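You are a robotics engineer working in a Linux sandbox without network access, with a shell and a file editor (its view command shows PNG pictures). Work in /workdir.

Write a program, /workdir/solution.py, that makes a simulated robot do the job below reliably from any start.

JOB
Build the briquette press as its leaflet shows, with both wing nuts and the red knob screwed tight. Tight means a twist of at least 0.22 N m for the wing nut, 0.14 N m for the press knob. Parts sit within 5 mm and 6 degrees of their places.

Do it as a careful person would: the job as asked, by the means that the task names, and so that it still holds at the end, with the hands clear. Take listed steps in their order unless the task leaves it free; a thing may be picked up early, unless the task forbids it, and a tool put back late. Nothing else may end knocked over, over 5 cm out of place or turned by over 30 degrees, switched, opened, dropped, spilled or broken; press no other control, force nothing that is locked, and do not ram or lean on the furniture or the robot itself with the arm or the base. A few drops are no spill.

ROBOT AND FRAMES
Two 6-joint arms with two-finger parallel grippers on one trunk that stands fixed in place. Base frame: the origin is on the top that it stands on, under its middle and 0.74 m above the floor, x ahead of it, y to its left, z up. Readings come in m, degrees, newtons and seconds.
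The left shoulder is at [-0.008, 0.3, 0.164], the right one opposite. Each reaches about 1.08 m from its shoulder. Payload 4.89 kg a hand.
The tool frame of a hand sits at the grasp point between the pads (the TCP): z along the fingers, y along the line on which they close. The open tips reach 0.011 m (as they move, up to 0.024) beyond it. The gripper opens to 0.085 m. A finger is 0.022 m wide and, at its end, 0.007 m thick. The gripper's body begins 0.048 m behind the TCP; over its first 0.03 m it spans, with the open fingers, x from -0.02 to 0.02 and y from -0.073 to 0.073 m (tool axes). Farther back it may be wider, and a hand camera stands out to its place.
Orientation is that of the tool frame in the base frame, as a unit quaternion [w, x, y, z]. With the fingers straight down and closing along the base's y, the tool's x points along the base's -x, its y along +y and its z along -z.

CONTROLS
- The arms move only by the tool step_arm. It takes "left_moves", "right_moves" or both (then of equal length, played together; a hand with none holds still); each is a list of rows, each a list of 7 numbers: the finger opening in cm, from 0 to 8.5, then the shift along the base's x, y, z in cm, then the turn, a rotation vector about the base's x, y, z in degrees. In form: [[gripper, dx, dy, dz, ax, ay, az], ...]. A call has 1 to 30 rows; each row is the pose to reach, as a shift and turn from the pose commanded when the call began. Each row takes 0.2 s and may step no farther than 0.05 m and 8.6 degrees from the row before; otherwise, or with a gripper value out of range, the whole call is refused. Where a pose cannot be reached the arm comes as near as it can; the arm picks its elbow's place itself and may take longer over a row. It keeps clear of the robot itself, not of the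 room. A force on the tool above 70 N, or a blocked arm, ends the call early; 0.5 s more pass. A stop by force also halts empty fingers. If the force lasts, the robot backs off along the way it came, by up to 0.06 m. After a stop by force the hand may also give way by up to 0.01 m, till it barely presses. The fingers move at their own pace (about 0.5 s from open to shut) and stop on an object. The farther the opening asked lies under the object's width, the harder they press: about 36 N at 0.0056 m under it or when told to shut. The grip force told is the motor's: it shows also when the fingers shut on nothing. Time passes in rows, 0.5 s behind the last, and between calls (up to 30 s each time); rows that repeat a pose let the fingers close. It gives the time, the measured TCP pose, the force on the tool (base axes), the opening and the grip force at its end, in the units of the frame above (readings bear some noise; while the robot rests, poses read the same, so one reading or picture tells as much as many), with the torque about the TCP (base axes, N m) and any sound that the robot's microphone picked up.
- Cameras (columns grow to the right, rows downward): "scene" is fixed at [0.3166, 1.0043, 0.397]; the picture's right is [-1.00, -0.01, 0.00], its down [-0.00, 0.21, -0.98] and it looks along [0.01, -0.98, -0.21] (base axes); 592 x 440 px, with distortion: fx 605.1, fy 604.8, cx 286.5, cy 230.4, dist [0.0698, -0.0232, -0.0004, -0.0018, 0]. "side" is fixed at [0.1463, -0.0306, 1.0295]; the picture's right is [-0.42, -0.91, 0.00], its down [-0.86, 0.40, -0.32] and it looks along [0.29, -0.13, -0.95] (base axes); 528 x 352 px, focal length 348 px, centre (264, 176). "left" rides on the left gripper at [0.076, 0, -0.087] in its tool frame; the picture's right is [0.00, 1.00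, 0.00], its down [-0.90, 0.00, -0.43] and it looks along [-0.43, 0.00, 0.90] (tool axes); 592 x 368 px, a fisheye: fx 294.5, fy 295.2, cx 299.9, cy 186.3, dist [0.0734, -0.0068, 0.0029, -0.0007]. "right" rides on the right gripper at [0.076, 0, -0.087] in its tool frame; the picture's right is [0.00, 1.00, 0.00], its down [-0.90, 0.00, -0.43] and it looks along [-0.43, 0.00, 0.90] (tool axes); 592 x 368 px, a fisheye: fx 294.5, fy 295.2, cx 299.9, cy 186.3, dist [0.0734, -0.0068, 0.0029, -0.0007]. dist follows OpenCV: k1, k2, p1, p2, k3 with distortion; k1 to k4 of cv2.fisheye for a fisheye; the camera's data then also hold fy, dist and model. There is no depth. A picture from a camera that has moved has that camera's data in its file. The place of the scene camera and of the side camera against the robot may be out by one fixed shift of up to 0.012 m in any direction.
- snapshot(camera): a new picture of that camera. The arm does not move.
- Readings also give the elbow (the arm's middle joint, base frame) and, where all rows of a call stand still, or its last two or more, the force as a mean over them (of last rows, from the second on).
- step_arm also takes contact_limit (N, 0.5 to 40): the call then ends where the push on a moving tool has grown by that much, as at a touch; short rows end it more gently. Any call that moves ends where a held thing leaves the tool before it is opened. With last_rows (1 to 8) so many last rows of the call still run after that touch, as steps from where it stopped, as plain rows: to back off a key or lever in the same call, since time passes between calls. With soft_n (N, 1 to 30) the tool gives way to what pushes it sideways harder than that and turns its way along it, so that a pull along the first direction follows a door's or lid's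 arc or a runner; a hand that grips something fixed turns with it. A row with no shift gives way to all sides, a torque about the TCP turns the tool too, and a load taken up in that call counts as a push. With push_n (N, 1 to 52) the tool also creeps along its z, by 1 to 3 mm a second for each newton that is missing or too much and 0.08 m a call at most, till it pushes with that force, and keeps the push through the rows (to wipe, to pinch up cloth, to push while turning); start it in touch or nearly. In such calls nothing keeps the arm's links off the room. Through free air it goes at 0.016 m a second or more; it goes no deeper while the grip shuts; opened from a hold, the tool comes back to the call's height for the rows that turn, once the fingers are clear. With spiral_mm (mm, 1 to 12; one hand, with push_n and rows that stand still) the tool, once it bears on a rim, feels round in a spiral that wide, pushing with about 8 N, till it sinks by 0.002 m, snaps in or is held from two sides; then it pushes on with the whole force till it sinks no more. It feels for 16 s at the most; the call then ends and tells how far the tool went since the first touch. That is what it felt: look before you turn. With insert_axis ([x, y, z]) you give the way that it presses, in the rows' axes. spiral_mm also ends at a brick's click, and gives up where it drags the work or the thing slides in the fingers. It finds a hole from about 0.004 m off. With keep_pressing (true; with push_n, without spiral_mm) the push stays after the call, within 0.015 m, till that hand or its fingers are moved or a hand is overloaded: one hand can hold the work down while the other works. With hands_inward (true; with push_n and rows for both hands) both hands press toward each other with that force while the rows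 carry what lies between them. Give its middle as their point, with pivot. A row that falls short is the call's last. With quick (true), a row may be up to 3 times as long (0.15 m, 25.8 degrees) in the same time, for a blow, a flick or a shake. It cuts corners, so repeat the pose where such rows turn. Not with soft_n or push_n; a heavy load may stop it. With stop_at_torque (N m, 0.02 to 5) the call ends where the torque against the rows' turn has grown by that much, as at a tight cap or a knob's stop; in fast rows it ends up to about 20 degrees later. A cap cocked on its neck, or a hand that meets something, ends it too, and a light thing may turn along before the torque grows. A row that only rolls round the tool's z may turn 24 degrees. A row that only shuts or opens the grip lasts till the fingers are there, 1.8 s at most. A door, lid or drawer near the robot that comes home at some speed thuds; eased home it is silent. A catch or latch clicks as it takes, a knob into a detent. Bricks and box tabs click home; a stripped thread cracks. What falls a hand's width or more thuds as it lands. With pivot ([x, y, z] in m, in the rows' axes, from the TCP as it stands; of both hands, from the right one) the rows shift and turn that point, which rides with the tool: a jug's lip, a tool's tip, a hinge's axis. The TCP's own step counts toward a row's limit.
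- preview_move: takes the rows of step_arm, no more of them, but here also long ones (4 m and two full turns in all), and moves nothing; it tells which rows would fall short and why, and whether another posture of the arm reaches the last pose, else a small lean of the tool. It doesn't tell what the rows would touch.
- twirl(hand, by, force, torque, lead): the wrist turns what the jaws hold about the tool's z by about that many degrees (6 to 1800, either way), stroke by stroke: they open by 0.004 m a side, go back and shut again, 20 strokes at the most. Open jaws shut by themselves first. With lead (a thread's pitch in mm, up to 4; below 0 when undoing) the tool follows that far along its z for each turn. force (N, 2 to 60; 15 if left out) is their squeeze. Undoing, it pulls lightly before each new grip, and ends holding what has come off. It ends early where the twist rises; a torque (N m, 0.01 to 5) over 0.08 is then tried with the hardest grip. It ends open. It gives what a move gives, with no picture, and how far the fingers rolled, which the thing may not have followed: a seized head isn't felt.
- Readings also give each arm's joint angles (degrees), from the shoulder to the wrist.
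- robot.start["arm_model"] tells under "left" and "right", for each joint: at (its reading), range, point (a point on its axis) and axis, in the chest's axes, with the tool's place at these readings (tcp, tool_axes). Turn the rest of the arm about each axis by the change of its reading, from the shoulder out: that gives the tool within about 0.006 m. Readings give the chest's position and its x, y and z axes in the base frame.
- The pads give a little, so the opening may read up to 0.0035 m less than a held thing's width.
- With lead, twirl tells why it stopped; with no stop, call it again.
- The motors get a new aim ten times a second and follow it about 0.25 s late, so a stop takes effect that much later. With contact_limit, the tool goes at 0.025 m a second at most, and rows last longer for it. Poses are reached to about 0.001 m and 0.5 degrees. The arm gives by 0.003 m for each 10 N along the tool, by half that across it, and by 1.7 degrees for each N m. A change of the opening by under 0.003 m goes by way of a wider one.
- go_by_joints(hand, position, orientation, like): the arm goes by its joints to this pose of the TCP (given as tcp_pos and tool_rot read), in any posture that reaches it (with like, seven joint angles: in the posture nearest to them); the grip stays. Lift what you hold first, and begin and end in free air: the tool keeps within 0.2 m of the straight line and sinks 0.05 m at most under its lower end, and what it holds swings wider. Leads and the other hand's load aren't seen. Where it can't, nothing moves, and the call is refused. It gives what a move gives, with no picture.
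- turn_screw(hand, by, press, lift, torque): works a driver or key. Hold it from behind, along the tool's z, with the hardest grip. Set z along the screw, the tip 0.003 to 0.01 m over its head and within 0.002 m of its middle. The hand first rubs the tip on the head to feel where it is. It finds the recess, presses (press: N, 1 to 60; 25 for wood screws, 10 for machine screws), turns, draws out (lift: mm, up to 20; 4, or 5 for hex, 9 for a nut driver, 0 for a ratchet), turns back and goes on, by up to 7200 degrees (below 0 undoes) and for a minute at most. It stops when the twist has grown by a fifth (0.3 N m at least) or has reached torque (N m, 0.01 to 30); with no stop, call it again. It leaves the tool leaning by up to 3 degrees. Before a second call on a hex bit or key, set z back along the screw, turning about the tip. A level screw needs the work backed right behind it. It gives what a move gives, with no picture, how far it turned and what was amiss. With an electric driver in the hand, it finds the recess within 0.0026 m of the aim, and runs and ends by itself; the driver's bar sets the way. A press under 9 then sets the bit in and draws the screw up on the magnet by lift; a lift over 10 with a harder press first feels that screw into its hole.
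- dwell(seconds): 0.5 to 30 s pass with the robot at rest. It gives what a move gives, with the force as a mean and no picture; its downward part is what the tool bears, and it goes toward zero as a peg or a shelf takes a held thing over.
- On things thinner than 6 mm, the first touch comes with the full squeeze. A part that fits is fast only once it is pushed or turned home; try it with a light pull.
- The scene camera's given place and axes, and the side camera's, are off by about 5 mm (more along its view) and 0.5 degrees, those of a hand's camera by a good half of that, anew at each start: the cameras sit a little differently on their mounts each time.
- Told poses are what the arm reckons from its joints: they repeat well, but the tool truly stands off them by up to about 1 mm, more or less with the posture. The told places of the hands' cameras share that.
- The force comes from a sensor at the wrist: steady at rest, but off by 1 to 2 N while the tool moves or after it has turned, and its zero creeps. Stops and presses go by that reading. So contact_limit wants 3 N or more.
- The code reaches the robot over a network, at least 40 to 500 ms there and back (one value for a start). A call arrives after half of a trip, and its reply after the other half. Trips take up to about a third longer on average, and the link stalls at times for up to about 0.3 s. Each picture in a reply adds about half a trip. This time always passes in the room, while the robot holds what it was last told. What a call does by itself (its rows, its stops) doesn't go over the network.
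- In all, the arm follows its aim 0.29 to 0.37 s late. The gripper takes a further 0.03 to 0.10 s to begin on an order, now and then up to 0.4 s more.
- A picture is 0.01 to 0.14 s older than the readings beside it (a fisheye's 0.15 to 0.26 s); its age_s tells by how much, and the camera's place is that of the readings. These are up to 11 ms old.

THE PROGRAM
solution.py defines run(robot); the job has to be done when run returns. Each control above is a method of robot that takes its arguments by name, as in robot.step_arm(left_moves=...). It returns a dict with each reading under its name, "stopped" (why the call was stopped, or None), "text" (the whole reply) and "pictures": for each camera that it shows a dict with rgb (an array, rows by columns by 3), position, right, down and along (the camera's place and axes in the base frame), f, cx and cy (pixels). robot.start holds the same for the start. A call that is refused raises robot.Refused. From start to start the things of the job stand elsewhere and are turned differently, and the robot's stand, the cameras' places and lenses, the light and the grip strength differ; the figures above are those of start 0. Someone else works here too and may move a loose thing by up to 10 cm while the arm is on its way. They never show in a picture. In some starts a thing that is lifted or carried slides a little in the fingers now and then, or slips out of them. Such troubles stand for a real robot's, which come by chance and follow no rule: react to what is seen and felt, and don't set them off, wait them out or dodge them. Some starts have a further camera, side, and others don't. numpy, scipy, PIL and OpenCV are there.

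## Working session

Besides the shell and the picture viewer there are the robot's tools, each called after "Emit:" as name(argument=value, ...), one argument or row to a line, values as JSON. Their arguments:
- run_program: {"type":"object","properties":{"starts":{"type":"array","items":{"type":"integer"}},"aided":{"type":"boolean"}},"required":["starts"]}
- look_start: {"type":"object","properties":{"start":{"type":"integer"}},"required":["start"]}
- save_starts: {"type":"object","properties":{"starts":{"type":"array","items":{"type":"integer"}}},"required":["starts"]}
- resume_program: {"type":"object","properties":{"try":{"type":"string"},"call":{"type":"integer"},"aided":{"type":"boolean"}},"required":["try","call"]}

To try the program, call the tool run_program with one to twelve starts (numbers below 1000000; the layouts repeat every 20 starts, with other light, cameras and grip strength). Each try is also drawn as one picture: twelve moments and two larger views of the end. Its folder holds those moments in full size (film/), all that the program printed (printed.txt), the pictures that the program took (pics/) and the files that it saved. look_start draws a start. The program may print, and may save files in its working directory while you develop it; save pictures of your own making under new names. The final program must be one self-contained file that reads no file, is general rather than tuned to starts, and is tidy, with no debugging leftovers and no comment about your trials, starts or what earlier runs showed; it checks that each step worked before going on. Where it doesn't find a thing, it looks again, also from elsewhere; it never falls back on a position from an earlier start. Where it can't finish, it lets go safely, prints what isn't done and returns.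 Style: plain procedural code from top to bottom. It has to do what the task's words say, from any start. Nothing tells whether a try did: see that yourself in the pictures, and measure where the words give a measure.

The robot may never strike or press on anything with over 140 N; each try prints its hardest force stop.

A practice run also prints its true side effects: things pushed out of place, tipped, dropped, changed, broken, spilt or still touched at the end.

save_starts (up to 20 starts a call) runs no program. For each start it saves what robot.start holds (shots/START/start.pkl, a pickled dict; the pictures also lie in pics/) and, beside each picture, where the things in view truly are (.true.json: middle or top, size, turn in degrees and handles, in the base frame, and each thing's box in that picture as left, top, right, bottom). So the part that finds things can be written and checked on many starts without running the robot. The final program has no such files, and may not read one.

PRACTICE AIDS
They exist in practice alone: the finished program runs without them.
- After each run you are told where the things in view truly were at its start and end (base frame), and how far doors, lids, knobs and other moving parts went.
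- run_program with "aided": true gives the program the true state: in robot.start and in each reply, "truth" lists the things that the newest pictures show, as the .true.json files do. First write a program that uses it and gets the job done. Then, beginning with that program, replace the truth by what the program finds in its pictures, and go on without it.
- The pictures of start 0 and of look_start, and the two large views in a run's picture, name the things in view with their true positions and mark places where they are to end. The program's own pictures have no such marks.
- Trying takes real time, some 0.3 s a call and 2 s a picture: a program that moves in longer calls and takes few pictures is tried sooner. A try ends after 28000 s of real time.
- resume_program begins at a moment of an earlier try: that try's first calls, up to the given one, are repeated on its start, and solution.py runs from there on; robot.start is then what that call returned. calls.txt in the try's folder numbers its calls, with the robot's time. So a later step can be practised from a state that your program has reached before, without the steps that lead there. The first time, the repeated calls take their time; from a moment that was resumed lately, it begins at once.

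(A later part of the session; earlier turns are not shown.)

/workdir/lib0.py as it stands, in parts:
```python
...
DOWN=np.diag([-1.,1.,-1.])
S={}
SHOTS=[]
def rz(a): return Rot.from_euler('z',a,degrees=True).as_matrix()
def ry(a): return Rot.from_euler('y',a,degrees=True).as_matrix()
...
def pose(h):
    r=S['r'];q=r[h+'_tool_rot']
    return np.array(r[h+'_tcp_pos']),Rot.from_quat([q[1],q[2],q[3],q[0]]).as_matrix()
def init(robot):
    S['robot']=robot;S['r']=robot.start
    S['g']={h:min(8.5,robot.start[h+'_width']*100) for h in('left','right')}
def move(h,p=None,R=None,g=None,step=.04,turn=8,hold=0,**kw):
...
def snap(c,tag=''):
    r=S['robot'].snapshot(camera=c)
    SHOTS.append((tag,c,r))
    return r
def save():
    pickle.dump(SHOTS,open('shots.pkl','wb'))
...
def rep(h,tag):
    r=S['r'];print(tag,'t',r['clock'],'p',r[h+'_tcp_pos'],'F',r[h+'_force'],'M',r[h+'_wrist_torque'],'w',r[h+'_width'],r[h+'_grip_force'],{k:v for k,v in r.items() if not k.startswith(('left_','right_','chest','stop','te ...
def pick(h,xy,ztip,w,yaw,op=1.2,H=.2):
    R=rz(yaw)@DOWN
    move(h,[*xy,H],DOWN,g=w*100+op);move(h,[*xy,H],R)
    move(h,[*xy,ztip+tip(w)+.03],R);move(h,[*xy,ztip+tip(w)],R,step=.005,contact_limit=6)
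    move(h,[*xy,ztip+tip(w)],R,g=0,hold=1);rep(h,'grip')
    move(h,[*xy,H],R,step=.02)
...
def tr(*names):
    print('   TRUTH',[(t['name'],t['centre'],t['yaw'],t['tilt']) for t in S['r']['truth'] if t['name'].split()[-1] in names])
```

View /workdir/v/a.png

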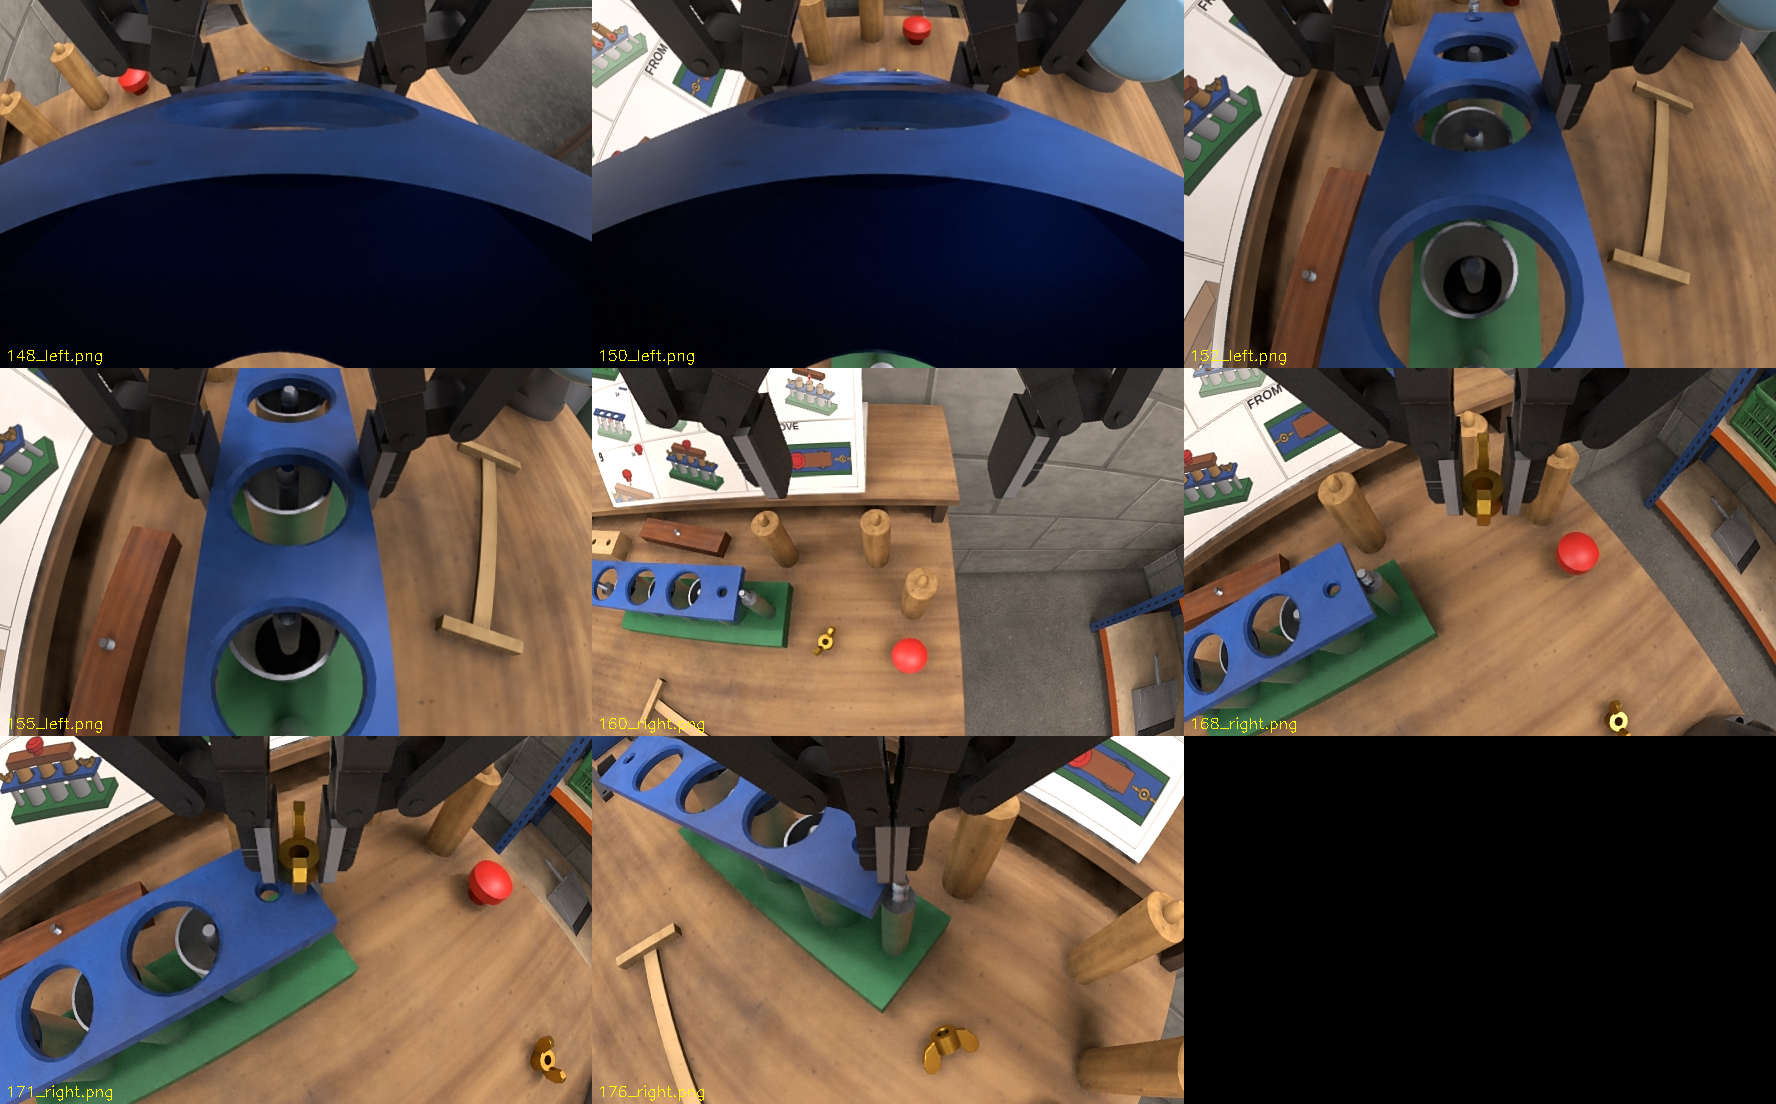

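```bash
cd /workdir; cat > exp.py <<'E'
def look(h,p,yaw,tilt):
    r=move(h,p,rz(yaw)@ry(tilt)@DOWN,step=.049,turn=8.5,hold=1)
    s=S['robot'].snapshot(camera=h); s['state']={k:v for k,v in r.items() if k!='truth'}
    SHOTS.append(('survey',h,s))
    if np.linalg.norm(pose(h)[0]-p)>.003: print('short',h,p)
def run(robot):
    init(robot)
    h='left'
    look(h,[.42,-.10,.28],0,0)
    look(h,[.36,.02,.25],60,10)
    look(h,[.30,.05,.25],0,15)
    look(h,[.46,.09,.24],-10,0)
    look(h,[.36,.05,.25],-85,10)
    move(h,[.35,.3,.3],rz(-60)@DOWN,step=.049)
    h='right'
    look(h,[.38,-.34,.25],85,10)
    look(h,[.46,-.36,.24],10,0)
    look(h,[.37,-.32,.25],0,20)
    look(h,[.37,-.28,.25],-60,10)
    look(h,[.42,-.15,.28],0,0)
    save()
E
cat lib0.py exp.py > solution.py
```

```text
(no output)
```

Emit:
run_program(
  starts=[1,2,3,4,6,9,11,12,14,16,17,19],
  aided=true,
)

```text
start 1: the program ran to its end; ended at 29 s after 21 calls; force stops 0; side effects: none; picture: runs/008_start1/film.png
truly, at the start (base frame, m): press base middle [0.386, -0.132, 0.054], turned -97.0 degrees; core pin middle [0.536, 0.097, 0.055], turned -110.0 degrees; ejector disc middle [0.273, 0.066, 0.008], turned -100.0 degrees; press pipe middle [0.332, 0.149, 0.038], turned -79.0 degrees; hollow plunger middle [0.501, -0.257, 0.056], turned -87.0 degrees; core pin middle [0.521, 0.055, 0.055], turned -110.0 degrees; ejector disc middle [0.215, 0.114, 0.008], turned -97.0 degrees; press pipe middle [0.43, 0.081, 0.038], turned -79.0 degrees; hollow plunger middle [0.33, -0.323, 0.056], turned -84.0 degrees; core pin middle [0.506, 0.014, 0.055], turned -110.0 degrees; ejector disc middle [0.34, 0.047, 0.008], turned -101.0 degrees; press pipe middle [0.425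, 0.159, 0.038], turned -55.0 degrees; hollow plunger middle [0.408, -0.398, 0.056], turned -81.0 degrees; guide plate middle [0.257, -0.138, 0.017], turned -83.0 degrees; press bar middle [0.52, -0.131, 0.016], turned -95.0 degrees; wing nut middle [0.155, -0.315, 0.013], turned -48.0 degrees
truly, at the end (base frame, m): press base middle [0.386, -0.132, 0.054], turned -97.0 degrees; core pin middle [0.536, 0.097, 0.055], turned -110.0 degrees; ejector disc middle [0.273, 0.066, 0.008], turned -100.0 degrees; press pipe middle [0.332, 0.149, 0.038], turned -79.0 degrees; hollow plunger middle [0.501, -0.257, 0.056], turned -87.0 degrees; core pin middle [0.521, 0.055, 0.055], turned -110.0 degrees; ejector disc middle [0.215, 0.114, 0.008], turned -97.0 degrees; press pipe middle [0.43, 0.081, 0.038], turned -79.0 degrees; hollow plunger middle [0.33, -0.323, 0.056], turned -84.0 degrees; core pin middle [0.506, 0.014, 0.055], turned -110.0 degrees; ejector disc middle [0.34, 0.047, 0.008], turned -101.0 degrees; press pipe middle [0.425, 0.159, 0.038], turned -55.0 degrees; hollow plunger middle [0.408, -0.398, 0.056], turned -81.0 degrees; guide plate middle [0.257, -0.138, 0.017], turned -83.0 degrees; press bar middle [0.52, -0.131, 0.016], turned -95.0 degrees; wing nut middle [0.155, -0.315, 0.013], turned -48.0 degrees

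start 2: the program ran to its end; ended at 27 s after 21 calls; force stops 0; side effects: none; picture: runs/008_start2/film.png
truly, at the start (base frame, m): press base middle [0.373, -0.11, 0.054], turned -88.0 degrees; core pin middle [0.505, 0.152, 0.055], turned -90.0 degrees; ejector disc middle [0.177, 0.051, 0.008], turned -106.0 degrees; press pipe middle [0.352, 0.152, 0.038], turned -104.0 degrees; hollow plunger middle [0.323, -0.286, 0.056], turned -92.0 degrees; core pin middle [0.505, 0.108, 0.055], turned -90.0 degrees; ejector disc middle [0.231, 0.163, 0.008], turned -60.0 degrees; press pipe middle [0.498, -0.009, 0.038], turned -77.0 degrees; hollow plunger middle [0.347, -0.446, 0.056], turned -72.0 degrees; core pin middle [0.505, 0.064, 0.055], turned -90.0 degrees; ejector disc middle [0.424, 0.064, 0.008], turned -94.0 degrees; press pipe middle [0.418, 0.126, 0.038], turned -95.0 degrees; hollow plunger middle [0.382, -0.299, 0.056], turned -108.0 degrees; guide plate middle [0.227, -0.125, 0.017], turned -89.0 degrees; press bar middle [0.513, -0.177, 0.016], turned -79.0 degrees; wing nut middle [0.26, -0.335, 0.013], turned -61.0 degrees
truly, at the end (base frame, m): press base middle [0.373, -0.11, 0.054], turned -88.0 degrees; core pin middle [0.505, 0.152, 0.055], turned -90.0 degrees; ejector disc middle [0.177, 0.051, 0.008], turned -106.0 degrees; press pipe middle [0.352, 0.152, 0.038], turned -104.0 degrees; hollow plunger middle [0.323, -0.286, 0.056], turned -92.0 degrees; core pin middle [0.505, 0.108, 0.055], turned -90.0 degrees; ejector disc middle [0.231, 0.163, 0.008], turned -60.0 degrees; press pipe middle [0.498, -0.009, 0.038], turned -77.0 degrees; hollow plunger middle [0.347, -0.446, 0.056], turned -72.0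 degrees; core pin middle [0.505, 0.064, 0.055], turned -90.0 degrees; ejector disc middle [0.424, 0.064, 0.008], turned -94.0 degrees; press pipe middle [0.418, 0.126, 0.038], turned -95.0 degrees; hollow plunger middle [0.382, -0.299, 0.056], turned -108.0 degrees; guide plate middle [0.227, -0.125, 0.017], turned -89.0 degrees; press bar middle [0.513, -0.177, 0.016], turned -79.0 degrees; wing nut middle [0.26, -0.335, 0.013], turned -61.0 degrees

start 3: the program ran to its end; ended at 28 s after 21 calls; force stops 0; side effects: none; picture: runs/008_start3/film.png
truly, at the start (base frame, m): press base middle [0.379, -0.154, 0.054], turned -96.0 degrees; core pin middle [0.512, 0.094, 0.055], turned -91.0 degrees; ejector disc middle [0.137, -0.02, 0.008], turned -69.0 degrees; press pipe middle [0.348, 0.135, 0.038], turned -71.0 degrees; hollow plunger middle [0.5, -0.298, 0.056], turned -92.0 degrees; core pin middle [0.511, 0.05, 0.055], turned -91.0 degrees; ejector disc middle [0.159, 0.116, 0.008], turned -122.0 degrees; press pipe middle [0.422, 0.05, 0.038], turned -64.0 degrees; hollow plunger middle [0.393, -0.441, 0.056], turned -90.0 degrees; core pin middle [0.51, 0.006, 0.055], turned -91.0 degrees; ejector disc middle [0.313, 0.051, 0.008], turned -89.0 degrees; press pipe middle [0.45, 0.17, 0.038], turned -75.0 degrees; hollow plunger middle [0.457, -0.363, 0.056], turned -90.0 degrees; guide plate middle [0.226, -0.158, 0.017], turned -84.0 degrees; press bar middle [0.515, -0.17, 0.016], turned -109.0 degrees; wing nut middle [0.221, -0.34, 0.013], turned -77.0 degrees
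truly, at the end (base frame, m): press base middle [0.379, -0.154, 0.054], turned -96.0 degrees; core pin middle [0.512, 0.094, 0.055], turned -91.0 degrees; ejector disc middle [0.137, -0.02, 0.008], turned -69.0 degrees; press pipe middle [0.348, 0.135, 0.038], turned -71.0 degrees; hollow plunger middle [0.5, -0.298, 0.056], turned -92.0 degrees; core pin middle [0.511, 0.05, 0.055], turned -91.0 degrees; ejector disc middle [0.159, 0.116, 0.008], turned -122.0 degrees; press pipe middle [0.422, 0.05, 0.038], turned -64.0 degrees; hollow plunger middle [0.393, -0.441, 0.056], turned -90.0 degrees; core pin middle [0.51, 0.006, 0.055], turned -91.0 degrees; ejector disc middle [0.313, 0.051, 0.008], turned -89.0 degrees; press pipe middle [0.45, 0.17, 0.038], turned -75.0 degrees; hollow plunger middle [0.457, -0.363, 0.056], turned -90.0 degrees; guide plate middle [0.226, -0.158, 0.017], turned -84.0 degrees; press bar middle [0.515, -0.17, 0.016], turned -109.0 degrees; wing nut middle [0.221, -0.34, 0.013], turned -77.0 degrees

start 4: the program ran to its end; ended at 28 s after 21 calls; force stops 0; side effects: none; picture: runs/008_start4/film.png
truly, at the start (base frame, m): press base middle [0.385, -0.164, 0.054], turned -101.0 degrees; core pin middle [0.536, 0.173, 0.055], turned -96.0 degrees; ejector disc middle [0.226, 0.053, 0.008], turned -69.0 degrees; press pipe middle [0.353, 0.17, 0.038], turned -81.0 degrees; hollow plunger middle [0.441, -0.358, 0.056], turned -84.0 degrees; core pin middle [0.531, 0.13, 0.055], turned -96.0 degrees; ejector disc middle [0.287, 0.188, 0.008], turned -68.0 degrees; press pipe middle [0.393, 0.064, 0.038], turned -64.0 degrees; hollow plunger middle [0.386, -0.456, 0.056], turned -100.0 degrees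; core pin middle [0.526, 0.086, 0.055], turned -96.0 degrees; ejector disc middle [0.317, 0.063, 0.008], turned -72.0 degrees; press pipe middle [0.425, 0.168, 0.038], turned -84.0 degrees; hollow plunger middle [0.453, -0.445, 0.056], turned -113.0 degrees; guide plate middle [0.222, -0.129, 0.017], turned -79.0 degrees; press bar middle [0.505, -0.067, 0.016], turned -92.0 degrees; wing nut middle [0.282, -0.346, 0.013], turned -45.0 degrees
truly, at the end (base frame, m): press base middle [0.385, -0.164, 0.054], turned -101.0 degrees; core pin middle [0.536, 0.173, 0.055], turned -96.0 degrees; ejector disc middle [0.226, 0.053, 0.008], turned -69.0 degrees; press pipe middle [0.353, 0.17, 0.038], turned -81.0 degrees; hollow plunger middle [0.441, -0.358, 0.056], turned -84.0 degrees; core pin middle [0.531, 0.13, 0.055], turned -96.0 degrees; ejector disc middle [0.287, 0.188, 0.008], turned -68.0 degrees; press pipe middle [0.393, 0.064, 0.038], turned -64.0 degrees; hollow plunger middle [0.386, -0.456, 0.056], turned -100.0 degrees; core pin middle [0.526, 0.086, 0.055], turned -96.0 degrees; ejector disc middle [0.317, 0.063, 0.008], turned -72.0 degrees; press pipe middle [0.425, 0.168, 0.038], turned -84.0 degrees; hollow plunger middle [0.453, -0.445, 0.056], turned -113.0 degrees; guide plate middle [0.222, -0.129, 0.017], turned -79.0 degrees; press bar middle [0.505, -0.067, 0.016], turned -92.0 degrees; wing nut middle [0.282, -0.346, 0.013], turned -45.0 degrees

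start 6: the program ran to its end; ended at 30 s after 21 calls; force stops 0; side effects: none; picture: runs/008_start6/film.png
truly, at the start (base frame, m): press base middle [0.403, -0.129, 0.054], turned -92.0 degrees; core pin middle [0.527, 0.143, 0.055], turned -96.0 degrees; ejector disc middle [0.262, 0.054, 0.008], turned -79.0 degrees; press pipe middle [0.348, 0.166, 0.038], turned -74.0 degrees; hollow plunger middle [0.315, -0.318, 0.056], turned -101.0 degrees; core pin middle [0.522, 0.099, 0.055], turned -96.0 degrees; ejector disc middle [0.187, 0.143, 0.008], turned -72.0 degrees; press pipe middle [0.391, 0.083, 0.038], turned -71.0 degrees; hollow plunger middle [0.429, -0.418, 0.056], turned -73.0 degrees; core pin middle [0.517, 0.055, 0.055], turned -96.0 degrees; ejector disc middle [0.329, 0.071, 0.008], turned -93.0 degrees; press pipe middle [0.446, 0.153, 0.038], turned -84.0 degrees; hollow plunger middle [0.414, -0.324, 0.056], turned -75.0 degrees; guide plate middle [0.246, -0.12, 0.017], turned -87.0 degrees; press bar middle [0.523, -0.159, 0.016], turned -87.0 degrees; wing nut middle [0.18, -0.282, 0.013], turned -71.0 degrees
truly, at the end (base frame, m): press base middle [0.403, -0.129, 0.054], turned -92.0 degrees; core pin middle [0.527, 0.143, 0.055], turned -96.0 degrees; ejector disc middle [0.262, 0.054, 0.008], turned -79.0 degrees; press pipe middle [0.348, 0.166, 0.038], turned -74.0 degrees; hollow plunger middle [0.315, -0.318, 0.056], turned -101.0 degrees; core pin middle [0.522, 0.099, 0.055], turned -96.0 degrees; ejector disc middle [0.187, 0.143, 0.008], turned -72.0 degrees; press pipe middle [0.391, 0.083, 0.038], turned -71.0 degrees; hollow plunger middle [0.429, -0.418, 0.056], turned -73.0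 degrees; core pin middle [0.517, 0.055, 0.055], turned -96.0 degrees; ejector disc middle [0.329, 0.071, 0.008], turned -93.0 degrees; press pipe middle [0.446, 0.153, 0.038], turned -84.0 degrees; hollow plunger middle [0.414, -0.324, 0.056], turned -75.0 degrees; guide plate middle [0.246, -0.12, 0.017], turned -87.0 degrees; press bar middle [0.523, -0.159, 0.016], turned -87.0 degrees; wing nut middle [0.18, -0.282, 0.013], turned -71.0 degrees

start 9: the program ran to its end; ended at 33 s after 21 calls; force stops 0; side effects: none; picture: runs/008_start9/film.png
truly, at the start (base frame, m): press base middle [0.376, -0.12, 0.054], turned -97.0 degrees; core pin middle [0.49, 0.107, 0.055], turned -87.0 degrees; ejector disc middle [0.229, 0.079, 0.008], turned -104.0 degrees; press pipe middle [0.333, 0.142, 0.038], turned -107.0 degrees; hollow plunger middle [0.475, -0.332, 0.056], turned -55.0 degrees; core pin middle [0.492, 0.063, 0.055], turned -87.0 degrees; ejector disc middle [0.166, 0.051, 0.008], turned -80.0 degrees; press pipe middle [0.409, 0.065, 0.038], turned -86.0 degrees; hollow plunger middle [0.342, -0.311, 0.056], turned -115.0 degrees; core pin middle [0.495, 0.019, 0.055], turned -87.0 degrees; ejector disc middle [0.348, 0.077, 0.008], turned -97.0 degrees; press pipe middle [0.418, 0.135, 0.038], turned -103.0 degrees; hollow plunger middle [0.399, -0.298, 0.056], turned -89.0 degrees; guide plate middle [0.216, -0.137, 0.017], turned -74.0 degrees; press bar middle [0.497, -0.146, 0.016], turned -98.0 degrees; wing nut middle [0.204, -0.323, 0.013], turned -46.0 degrees
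truly, at the end (base frame, m): press base middle [0.376, -0.12, 0.054], turned -97.0 degrees; core pin middle [0.49, 0.107, 0.055], turned -87.0 degrees; ejector disc middle [0.229, 0.079, 0.008], turned -104.0 degrees; press pipe middle [0.333, 0.142, 0.038], turned -107.0 degrees; hollow plunger middle [0.475, -0.332, 0.056], turned -55.0 degrees; core pin middle [0.492, 0.063, 0.055], turned -87.0 degrees; ejector disc middle [0.166, 0.051, 0.008], turned -80.0 degrees; press pipe middle [0.409, 0.065, 0.038], turned -86.0 degrees; hollow plunger middle [0.342, -0.311, 0.056], turned -115.0 degrees; core pin middle [0.495, 0.019, 0.055], turned -87.0 degrees; ejector disc middle [0.348, 0.077, 0.008], turned -97.0 degrees; press pipe middle [0.418, 0.135, 0.038], turned -103.0 degrees; hollow plunger middle [0.399, -0.298, 0.056], turned -89.0 degrees; guide plate middle [0.216, -0.137, 0.017], turned -74.0 degrees; press bar middle [0.497, -0.146, 0.016], turned -98.0 degrees; wing nut middle [0.204, -0.323, 0.013], turned -46.0 degrees

start 11: the program ran to its end; ended at 30 s after 21 calls; force stops 0; side effects: none; picture: runs/008_start11/film.png
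truly, at the start (base frame, m): press base middle [0.358, -0.143, 0.054], turned -89.0 degrees; core pin middle [0.526, 0.155, 0.055], turned -112.0 degrees; ejector disc middle [0.158, -0.043, 0.008], turned -108.0 degrees; press pipe middle [0.325, 0.119, 0.038], turned -78.0 degrees; hollow plunger middle [0.482, -0.295, 0.056], turned -71.0 degrees; core pin middle [0.51, 0.114, 0.055], turned -112.0 degrees; ejector disc middle [0.232, 0.008, 0.008], turned -78.0 degrees; press pipe middle [0.394, 0.039, 0.038], turned -74.0 degrees; hollow plunger middle [0.379, -0.439, 0.056], turned -65.0 degrees; core pin middle [0.493, 0.073, 0.055], turned -112.0 degrees; ejector disc middle [0.408, 0.102, 0.008], turned -106.0 degrees; press pipe middle [0.39, 0.171, 0.038], turned -97.0 degrees; hollow plunger middle [0.509, -0.399, 0.056], turned -119.0 degrees; guide plate middle [0.256, -0.169, 0.017], turned -91.0 degrees; press bar middle [0.495, -0.14, 0.016], turned -73.0 degrees; wing nut middle [0.171, -0.309, 0.013], turned -37.0 degrees
truly, at the end (base frame, m): press base middle [0.358, -0.143, 0.054], turned -89.0 degrees; core pin middle [0.526, 0.155, 0.055], turned -112.0 degrees; ejector disc middle [0.158, -0.043, 0.008], turned -108.0 degrees; press pipe middle [0.325, 0.119, 0.038], turned -78.0 degrees; hollow plunger middle [0.482, -0.295, 0.056], turned -71.0 degrees; core pin middle [0.51, 0.114, 0.055], turned -112.0 degrees; ejector disc middle [0.232, 0.008, 0.008], turned -78.0 degrees; press pipe middle [0.394, 0.039, 0.038], turned -74.0 degrees; hollow plunger middle [0.379, -0.439, 0.056], turned -65.0 degrees; core pin middle [0.493, 0.073, 0.055], turned -112.0 degrees; ejector disc middle [0.408, 0.102, 0.008], turned -106.0 degrees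; press pipe middle [0.39, 0.171, 0.038], turned -97.0 degrees; hollow plunger middle [0.509, -0.399, 0.056], turned -119.0 degrees; guide plate middle [0.256, -0.169, 0.017], turned -91.0 degrees; press bar middle [0.495, -0.14, 0.016], turned -73.0 degrees; wing nut middle [0.171, -0.309, 0.013], turned -37.0 degrees

start 12: the program ran to its end; ended at 31 s after 21 calls; force stops 0; side effects: none; picture: runs/008_start12/film.png
truly, at the start (base frame, m): press base middle [0.395, -0.11, 0.054], turned -89.0 degrees; core pin middle [0.524, 0.146, 0.055], turned -96.0 degrees; ejector disc middle [0.259, 0.07, 0.008], turned -95.0 degrees; press pipe middle [0.35, 0.131, 0.038], turned -105.0 degrees; hollow plunger middle [0.414, -0.319, 0.056], turned -99.0 degrees; core pin middle [0.52, 0.102, 0.055], turned -96.0 degrees; ejector disc middle [0.247, 0.16, 0.008], turned -83.0 degrees; press pipe middle [0.451, 0.093, 0.038], turned -93.0 degrees; hollow plunger middle [0.402, -0.415, 0.056], turned -60.0 degrees; core pin middle [0.515, 0.058, 0.055], turned -96.0 degrees; ejector disc middle [0.369, 0.065, 0.008], turned -90.0 degrees; press pipe middle [0.418, 0.158, 0.038], turned -94.0 degrees; hollow plunger middle [0.504, -0.417, 0.056], turned -82.0 degrees; guide plate middle [0.261, -0.119, 0.017], turned -100.0 degrees; press bar middle [0.513, -0.224, 0.016], turned -76.0 degrees; wing nut middle [0.143, -0.306, 0.013], turned -99.0 degrees
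truly, at the end (base frame, m): press base middle [0.395, -0.11, 0.054], turned -89.0 degrees; core pin middle [0.524, 0.146, 0.055], turned -96.0 degrees; ejector disc middle [0.259, 0.07, 0.008], turned -95.0 degrees; press pipe middle [0.35, 0.131, 0.038], turned -105.0 degrees; hollow plunger middle [0.414, -0.319, 0.056], turned -99.0 degrees; core pin middle [0.52, 0.102, 0.055], turned -96.0 degrees; ejector disc middle [0.247, 0.16, 0.008], turned -83.0 degrees; press pipe middle [0.451, 0.093, 0.038], turned -93.0 degrees; hollow plunger middle [0.402, -0.415, 0.056], turned -60.0 degrees; core pin middle [0.515, 0.058, 0.055], turned -96.0 degrees; ejector disc middle [0.369, 0.065, 0.008], turned -90.0 degrees; press pipe middle [0.418, 0.158, 0.038], turned -94.0 degrees; hollow plunger middle [0.504, -0.417, 0.056], turned -82.0 degrees; guide plate middle [0.261, -0.119, 0.017], turned -100.0 degrees; press bar middle [0.513, -0.224, 0.016], turned -76.0 degrees; wing nut middle [0.143, -0.306, 0.013], turned -99.0 degrees

start 14: the program ran to its end; ended at 33 s after 21 calls; force stops 0; side effects: none; picture: runs/008_start14/film.png
truly, at the start (base frame, m): press base middle [0.399, -0.112, 0.054], turned -91.0 degrees; core pin middle [0.513, 0.095, 0.055], turned -108.0 degrees; ejector disc middle [0.185, 0.062, 0.008], turned -97.0 degrees; press pipe middle [0.337, 0.162, 0.038], turned -80.0 degrees; hollow plunger middle [0.32, -0.228, 0.056], turned -86.0 degrees; core pin middle [0.5, 0.053, 0.055], turned -108.0 degrees; ejector disc middle [0.241, 0.148, 0.008], turned -87.0 degrees; press pipe middle [0.412, 0.085, 0.038], turned -99.0 degrees; hollow plunger middle [0.487, -0.307, 0.056], turned -64.0 degrees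; core pin middle [0.487, 0.012, 0.055], turned -108.0 degrees; ejector disc middle [0.3, 0.097, 0.008], turned -84.0 degrees; press pipe middle [0.459, 0.17, 0.038], turned -83.0 degrees; hollow plunger middle [0.407, -0.401, 0.056], turned -53.0 degrees; guide plate middle [0.222, -0.143, 0.017], turned -93.0 degrees; press bar middle [0.514, -0.13, 0.016], turned -83.0 degrees; wing nut middle [0.275, -0.355, 0.013], turned -88.0 degrees
truly, at the end (base frame, m): press base middle [0.399, -0.112, 0.054], turned -91.0 degrees; core pin middle [0.513, 0.095, 0.055], turned -108.0 degrees; ejector disc middle [0.185, 0.062, 0.008], turned -97.0 degrees; press pipe middle [0.337, 0.162, 0.038], turned -80.0 degrees; hollow plunger middle [0.32, -0.228, 0.056], turned -86.0 degrees; core pin middle [0.5, 0.053, 0.055], turned -108.0 degrees; ejector disc middle [0.241, 0.148, 0.008], turned -87.0 degrees; press pipe middle [0.412, 0.085, 0.038], turned -99.0 degrees; hollow plunger middle [0.487, -0.307, 0.056], turned -64.0 degrees; core pin middle [0.487, 0.012, 0.055], turned -108.0 degrees; ejector disc middle [0.3, 0.097, 0.008], turned -84.0 degrees; press pipe middle [0.459, 0.17, 0.038], turned -83.0 degrees; hollow plunger middle [0.407, -0.401, 0.056], turned -53.0 degrees; guide plate middle [0.222, -0.143, 0.017], turned -93.0 degrees; press bar middle [0.514, -0.13, 0.016], turned -83.0 degrees; wing nut middle [0.275, -0.355, 0.013], turned -88.0 degrees

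start 16: the program ran to its end; ended at 35 s after 21 calls; force stops 0; side effects: none; picture: runs/008_start16/film.png
truly, at the start (base frame, m): press base middle [0.393, -0.112, 0.054], turned -85.0 degrees; core pin middle [0.529, 0.161, 0.055], turned -93.0 degrees; ejector disc middle [0.197, 0.047, 0.008], turned -111.0 degrees; press pipe middle [0.349, 0.121, 0.038], turned -86.0 degrees; hollow plunger middle [0.477, -0.313, 0.056], turned -59.0 degrees; core pin middle [0.527, 0.117, 0.055], turned -93.0 degrees; ejector disc middle [0.135, 0.068, 0.008], turned -71.0 degrees; press pipe middle [0.499, -0.001, 0.038], turned -75.0 degrees; hollow plunger middle [0.374, -0.449, 0.056], turned -75.0 degrees; core pin middle [0.525, 0.073, 0.055], turned -93.0 degrees; ejector disc middle [0.283, 0.078, 0.008], turned -85.0 degrees; press pipe middle [0.415, 0.175, 0.038], turned -86.0 degrees; hollow plunger middle [0.382, -0.319, 0.056], turned -54.0 degrees; guide plate middle [0.25, -0.146, 0.017], turned -79.0 degrees; press bar middle [0.53, -0.173, 0.016], turned -88.0 degrees; wing nut middle [0.215, -0.321, 0.013], turned -88.0 degrees
truly, at the end (base frame, m): press base middle [0.393, -0.112, 0.054], turned -85.0 degrees; core pin middle [0.529, 0.161, 0.055], turned -93.0 degrees; ejector disc middle [0.197, 0.047, 0.008], turned -111.0 degrees; press pipe middle [0.349, 0.121, 0.038], turned -86.0 degrees; hollow plunger middle [0.477, -0.313, 0.056], turned -59.0 degrees; core pin middle [0.527, 0.117, 0.055], turned -93.0 degrees; ejector disc middle [0.135, 0.068, 0.008], turned -71.0 degrees; press pipe middle [0.499, -0.001, 0.038], turned -75.0 degrees; hollow plunger middle [0.374, -0.449, 0.056], turned -75.0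 degrees; core pin middle [0.525, 0.073, 0.055], turned -93.0 degrees; ejector disc middle [0.283, 0.078, 0.008], turned -85.0 degrees; press pipe middle [0.415, 0.175, 0.038], turned -86.0 degrees; hollow plunger middle [0.382, -0.319, 0.056], turned -54.0 degrees; guide plate middle [0.25, -0.146, 0.017], turned -79.0 degrees; press bar middle [0.53, -0.173, 0.016], turned -88.0 degrees; wing nut middle [0.215, -0.321, 0.013], turned -88.0 degrees

start 17: the program ran to its end; ended at 29 s after 21 calls; force stops 0; side effects: none; picture: runs/008_start17/film.png
truly, at the start (base frame, m): press base middle [0.398, -0.129, 0.054], turned -84.0 degrees; core pin middle [0.539, 0.095, 0.055], turned -109.0 degrees; ejector disc middle [0.26, 0.049, 0.008], turned -98.0 degrees; press pipe middle [0.312, 0.115, 0.038], turned -94.0 degrees; hollow plunger middle [0.494, -0.313, 0.056], turned -109.0 degrees; core pin middle [0.525, 0.054, 0.055], turned -109.0 degrees; ejector disc middle [0.2, 0.074, 0.008], turned -67.0 degrees; press pipe middle [0.421, 0.08, 0.038], turned -65.0 degrees; hollow plunger middle [0.396, -0.399, 0.056], turned -76.0 degrees; core pin middle [0.511, 0.012, 0.055], turned -109.0 degrees; ejector disc middle [0.325, 0.059, 0.008], turned -90.0 degrees; press pipe middle [0.358, 0.186, 0.038], turned -93.0 degrees; hollow plunger middle [0.451, -0.457, 0.056], turned -95.0 degrees; guide plate middle [0.224, -0.12, 0.017], turned -120.0 degrees; press bar middle [0.505, -0.138, 0.016], turned -91.0 degrees; wing nut middle [0.18, -0.314, 0.013], turned -44.0 degrees
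truly, at the end (base frame, m): press base middle [0.398, -0.129, 0.054], turned -84.0 degrees; core pin middle [0.539, 0.095, 0.055], turned -109.0 degrees; ejector disc middle [0.26, 0.049, 0.008], turned -98.0 degrees; press pipe middle [0.312, 0.115, 0.038], turned -94.0 degrees; hollow plunger middle [0.494, -0.313, 0.056], turned -109.0 degrees; core pin middle [0.525, 0.054, 0.055], turned -109.0 degrees; ejector disc middle [0.2, 0.074, 0.008], turned -67.0 degrees; press pipe middle [0.421, 0.08, 0.038], turned -65.0 degrees; hollow plunger middle [0.396, -0.399, 0.056], turned -76.0 degrees; core pin middle [0.511, 0.012, 0.055], turned -109.0 degrees; ejector disc middle [0.325, 0.059, 0.008], turned -90.0 degrees; press pipe middle [0.358, 0.186, 0.038], turned -93.0 degrees; hollow plunger middle [0.451, -0.457, 0.056], turned -95.0 degrees; guide plate middle [0.224, -0.12, 0.017], turned -120.0 degrees; press bar middle [0.505, -0.138, 0.016], turned -91.0 degrees; wing nut middle [0.18, -0.314, 0.013], turned -44.0 degrees

start 19: the program ran to its end; ended at 27 s after 21 calls; force stops 0; side effects: none; picture: runs/008_start19/film.png
truly, at the start (base frame, m): press base middle [0.381, -0.132, 0.054], turned -92.0 degrees; core pin middle [0.535, 0.138, 0.055], turned -102.0 degrees; ejector disc middle [0.267, 0.03, 0.008], turned -68.0 degrees; press pipe middle [0.34, 0.127, 0.038], turned -96.0 degrees; hollow plunger middle [0.493, -0.273, 0.056], turned -89.0 degrees; core pin middle [0.525, 0.095, 0.055], turned -102.0 degrees; ejector disc middle [0.214, 0.161, 0.008], turned -56.0 degrees; press pipe middle [0.413, 0.057, 0.038], turned -86.0 degrees; hollow plunger middle [0.431, -0.315, 0.056], turned -84.0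 degrees; core pin middle [0.516, 0.052, 0.055], turned -102.0 degrees; ejector disc middle [0.341, 0.049, 0.008], turned -68.0 degrees; press pipe middle [0.453, 0.16, 0.038], turned -92.0 degrees; hollow plunger middle [0.406, -0.395, 0.056], turned -93.0 degrees; guide plate middle [0.269, -0.167, 0.017], turned -91.0 degrees; press bar middle [0.497, -0.106, 0.016], turned -81.0 degrees; wing nut middle [0.346, -0.42, 0.013], turned -83.0 degrees
truly, at the end (base frame, m): press base middle [0.381, -0.132, 0.054], turned -92.0 degrees; core pin middle [0.535, 0.138, 0.055], turned -102.0 degrees; ejector disc middle [0.267, 0.03, 0.008], turned -68.0 degrees; press pipe middle [0.34, 0.127, 0.038], turned -96.0 degrees; hollow plunger middle [0.493, -0.273, 0.056], turned -89.0 degrees; core pin middle [0.525, 0.095, 0.055], turned -102.0 degrees; ejector disc middle [0.214, 0.161, 0.008], turned -56.0 degrees; press pipe middle [0.413, 0.057, 0.038], turned -86.0 degrees; hollow plunger middle [0.431, -0.315, 0.056], turned -84.0 degrees; core pin middle [0.516, 0.052, 0.055], turned -102.0 degrees; ejector disc middle [0.341, 0.049, 0.008], turned -68.0 degrees; press pipe middle [0.453, 0.16, 0.038], turned -92.0 degrees; hollow plunger middle [0.406, -0.395, 0.056], turned -93.0 degrees; guide plate middle [0.269, -0.167, 0.017], turned -91.0 degrees; press bar middle [0.497, -0.106, 0.016], turned -81.0 degrees; wing nut middle [0.346, -0.42, 0.013], turned -83.0 degrees
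```

```bash
ls /workdir/runs
```

```text
002_start3
003_start0
004_start0
005_start0
006_start0
007_start0
008_start1
008_start11
008_start12
008_start14
008_start16
008_start17
008_start19
008_start2
008_start3
008_start4
008_start6
008_start9
```

```bash
cd /workdir; cat > exp.py <<'E'
def run(robot):
    init(robot);h='left';S['g'][h]=0
    xy=(.2307,-.164);R=rz(-111.6)@DOWN
    move(h,[*xy,.05],R,step=.02);move(h,[.29,-.13,.07],rz(-90)@DOWN,step=.02);move(h,[.29,-.13,.16],rz(-90)@DOWN,step=.02)
    move(h,[*B,.16],rz(-90.2)@DOWN)
    move(h,[*B,.13],rz(-90.2)@DOWN,hold=2);rep(h,'above');snap(h);tr('plate')
    move(h,[*B,.102],rz(-90.2)@DOWN,step=.004,contact_limit=8);rep(h,'down');tr('plate','base')
    move(h,g=6.8);move(h,[*B,.2],rz(-90.2)@DOWN);snap(h);tr('plate','base','pipe')
    move(h,[.35,.3,.3],DOWN)
    h='right'
    move(h,[.4,-.4,.3],DOWN);snap(h)
    pick(h,(.372,-.325),.003,.018,-32);tr('nut')
    xy=B+u*.114;R=rz(-32)@DOWN
    move(h,[*xy,.2],R,step=.02);move(h,[*xy,.142],R,step=.02,hold=2);tr('nut');snap(h)
    move(h,[*xy,.125],R,step=.002,contact_limit=4);rep(h,'down');tr('nut','base')
    for i in range(2):
        S['r']=robot.twirl(hand=h,by=1800,lead=1.25,torque=.3);rep(h,'twirl');tr('nut','base');print(S['r']['stopped'],S['r'][h+'_joint angles'])
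    snap(h)
    save()
E
cat lib0.py exp.py > solution.py
```

```text
(no output)
```

Emit:
resume_program(
  try="runs/006_start0",
  call=113,
  aided=true,
)

```text
start 0: the program ran to its end; ended at 374 s after 26 calls; force stops 0; side effects: none; picture: runs/009_start0/film.png
truly, at the start (base frame, m): press base middle [0.405, -0.131, 0.054], turned -90.0 degrees; core pin middle [0.507, 0.168, 0.055], turned -93.0 degrees; ejector disc middle [0.251, 0.037, 0.008], turned -78.0 degrees; press pipe middle [0.328, 0.132, 0.038], turned -63.0 degrees; hollow plunger middle [0.493, -0.259, 0.056], turned -88.0 degrees; core pin middle [0.505, 0.124, 0.055], turned -93.0 degrees; ejector disc middle [0.144, 0.063, 0.008], turned -102.0 degrees; press pipe middle [0.4, 0.058, 0.038], turned -68.0 degrees; hollow plunger middle [0.42, -0.437, 0.056], turned -113.0 degrees; core pin middle [0.502, 0.08, 0.055], turned -93.0 degrees; ejector disc middle [0.329, 0.065, 0.008], turned -103.0 degrees; press pipe middle [0.432, 0.147, 0.038], turned -81.0 degrees; hollow plunger middle [0.493, -0.389, 0.056], turned -72.0 degrees; guide plate middle [0.231, -0.164, 0.017], turned -111.0 degrees; press bar middle [0.524, -0.069, 0.016], turned -100.0 degrees; wing nut middle [0.372, -0.325, 0.013], turned -32.0 degrees
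truly, at the end (base frame, m): press base middle [0.405, -0.131, 0.054], turned -90.0 degrees; core pin middle [0.405, -0.067, 0.054], turned -93.0 degrees; ejector disc middle [0.404, -0.194, 0.032], turned -165.0 degrees; press pipe middle [0.404, -0.195, 0.062], turned -153.0 degrees; hollow plunger middle [0.493, -0.259, 0.056], turned -88.0 degrees; core pin middle [0.405, -0.131, 0.054], turned -93.0 degrees; ejector disc middle [0.405, -0.131, 0.032], turned -105.0 degrees; press pipe middle [0.407, -0.066, 0.062], turned -68.0 degrees; hollow plunger middle [0.42, -0.437, 0.056], turned -113.0 degrees; core pin middle [0.404, -0.195, 0.054], turned -93.0 degrees; ejector disc middle [0.406, -0.066, 0.032], turned -148.0 degrees; press pipe middle [0.406, -0.13, 0.062], turned -170.0 degrees; hollow plunger middle [0.493, -0.389, 0.056], turned -72.0 degrees; guide plate middle [0.405, -0.131, 0.094], turned -90.0 degrees; press bar middle [0.524, -0.069, 0.016], turned -100.0 degrees; wing nut middle [0.405, -0.245, 0.119], turned -165.0 degrees
above t 218.0 p [0.4045, -0.1312, 0.1302] F [0.1, -1.2, -2.7] M [0.17, -0.01, -0.02] w 0.0575 35.5 {}
   TRUTH [('guide plate', [0.404, -0.131, 0.126], -91.0, 0)]
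down t 220.5 p [0.4053, -0.131, 0.1022] F [0.1, 1.1, -2.9] M [-0.15, -0.02, -0.01] w 0.0575 35.1 {}
   TRUTH [('press base', [0.405, -0.131, 0.054], -90.0, 0), ('guide plate', [0.405, -0.131, 0.098], -90.0, 0)]
   TRUTH [('press base', [0.405, -0.131, 0.054], -90.0, 0), ('press pipe', [0.404, -0.195, 0.062], -153.0, 0), ('press pipe', [0.407, -0.066, 0.062], -68.0, 0), ('press pipe', [0.406, -0.13, 0.062], -170.0, 0), ('guide plate', [0.405, -0.131, 0.094], -90.0, 0)]
grip t 236.3 p [0.3718, -0.3252, 0.0275] F [0.1, -0.2, -0.6] M [0.03, 0.03, 0.01] w 0.0181 36.1 {}
   TRUTH [('wing nut', [0.372, -0.325, 0.186], -33.0, 0), ('wing nut', [0.201, -0.367, 0.013], -16.0, 0)]
   TRUTH [('wing nut', [0.405, -0.245, 0.128], -33.0, 0), ('wing nut', [0.201, -0.367, 0.013], -16.0, 0)]
STOP stopped in row 6 (right hand): the force on the tool changed by as much as was a
down t 244.1 p [0.4047, -0.2446, 0.1341] F [-0.4, 0.1, -0.4] M [0.04, 0.0, 0.01] w 0.0181 35.5 {}
   TRUTH [('press base', [0.405, -0.131, 0.054], -90.0, 0), ('wing nut', [0.405, -0.245, 0.12], -33.0, 0)]
twirl t 304.6 p [0.4046, -0.2449, 0.1312] F [1.8, 1.4, 1.1] M [-0.3, 0.2, -0.03] w 0.0275 0.0 {'fingers rolled': 1010.0, 'strokes': 7}
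   TRUTH [('press base', [0.405, -0.131, 0.054], -90.0, 0), ('wing nut', [0.405, -0.245, 0.119], -163.0, 0)]
None [7.0, -8.8, 0.0, 131.1, 121.5, 90.5, 149.2]
twirl t 374.3 p [0.4049, -0.2446, 0.1286] F [2.1, 1.6, 1.2] M [-0.33, 0.25, -0.02] w 0.0257 0.1 {'fingers rolled': 1080.0, 'strokes': 7}
   TRUTH [('press base', [0.405, -0.131, 0.054], -90.0, 0), ('wing nut', [0.405, -0.245, 0.119], -165.0, 0)]
None [6.7, -8.5, 0.0, 131.4, 122.1, 90.0, 149.4]
```

```bash
cd /workdir; cut -c1-330 runs/009*/printed.txt | head -5; tail -8 runs/009*/calls.txt
```

```text
above t 218.0 p [0.4045, -0.1312, 0.1302] F [0.1, -1.2, -2.7] M [0.17, -0.01, -0.02] w 0.0575 35.5 {}
   TRUTH [('guide plate', [0.404, -0.131, 0.126], -91.0, 0)]
down t 220.5 p [0.4053, -0.131, 0.1022] F [0.1, 1.1, -2.9] M [-0.15, -0.02, -0.01] w 0.0575 35.1 {}
   TRUTH [('press base', [0.405, -0.131, 0.054], -90.0, 0), ('guide plate', [0.405, -0.131, 0.098], -90.0, 0)]
   TRUTH [('press base', [0.405, -0.131, 0.054], -90.0, 0), ('press pipe', [0.404, -0.195, 0.062], -153.0, 0), ('press pipe', [0.407, -0.066, 0.062], -68.0, 0), ('press pipe', [0.406, -0.13, 0.062], -170.0, 0), ('guide plate', [0.405, -0.131, 0.094], -90.0, 0)]
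132 238.8 s step_arm
133 240.5 s step_arm
134 242.2 s step_arm
135 242.2 s snapshot
136 244.1 s step_arm
137 304.6 s twirl
138 374.3 s twirl
139 374.4 s snapshot
```

```bash
cd /workdir; cat >> lib0.py <<'E'
def rows(h,R,**kw):
    S['r']=S['robot'].step_arm(**{h+'_moves':[[float(x) for x in r] for r in R]},**kw);S['g'][h]=R[-1][0]
    if S['r']['stopped']: print('STOP',S['r']['stopped'][:120])
    return S['r']
E
cat > exp.py <<'E'
def run(robot):
    init(robot);h='right';S['g'][h]=0
    rows(h,[[0,0,0,0,0,0,-20*k] for k in range(1,4)]);tr('nut')
    for i in range(16):
        rows(h,[[5.2,0,0,0,0,0,0]]+[[5.2,0,0,0,0,0,22.5*k] for k in range(1,9)]+[[5.2,0,0,0,0,0,180],[0,0,0,0,0,0,180]])
        r=rows(h,[[0,0,0,-.0625*k/8,0,0,-22.5*k] for k in range(1,9)],stop_at_torque=.15);rep(h,'stroke');print(r[h+'_joint angles'][-1]);tr('nut','base')
        if r['stopped']:break
    for i in range(3):
        r=rows(h,[[0,0,0,0,0,0,-2*k] for k in range(1,4)]+[[0,0,0,0,0,0,-6]]*2);rep(h,'tight');print(r[h+'_joint angles'][-1]);tr('nut','base')
    S['r']=robot.twirl(hand=h,by=25,lead=1.25,torque=.3);rep(h,'twirl');tr('nut','base');print(S['r']['stopped'],S['r'][h+'_joint angles'])
    snap(h)
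    save()
E
cat lib0.py exp.py > solution.py
```

```text
(no output)
```

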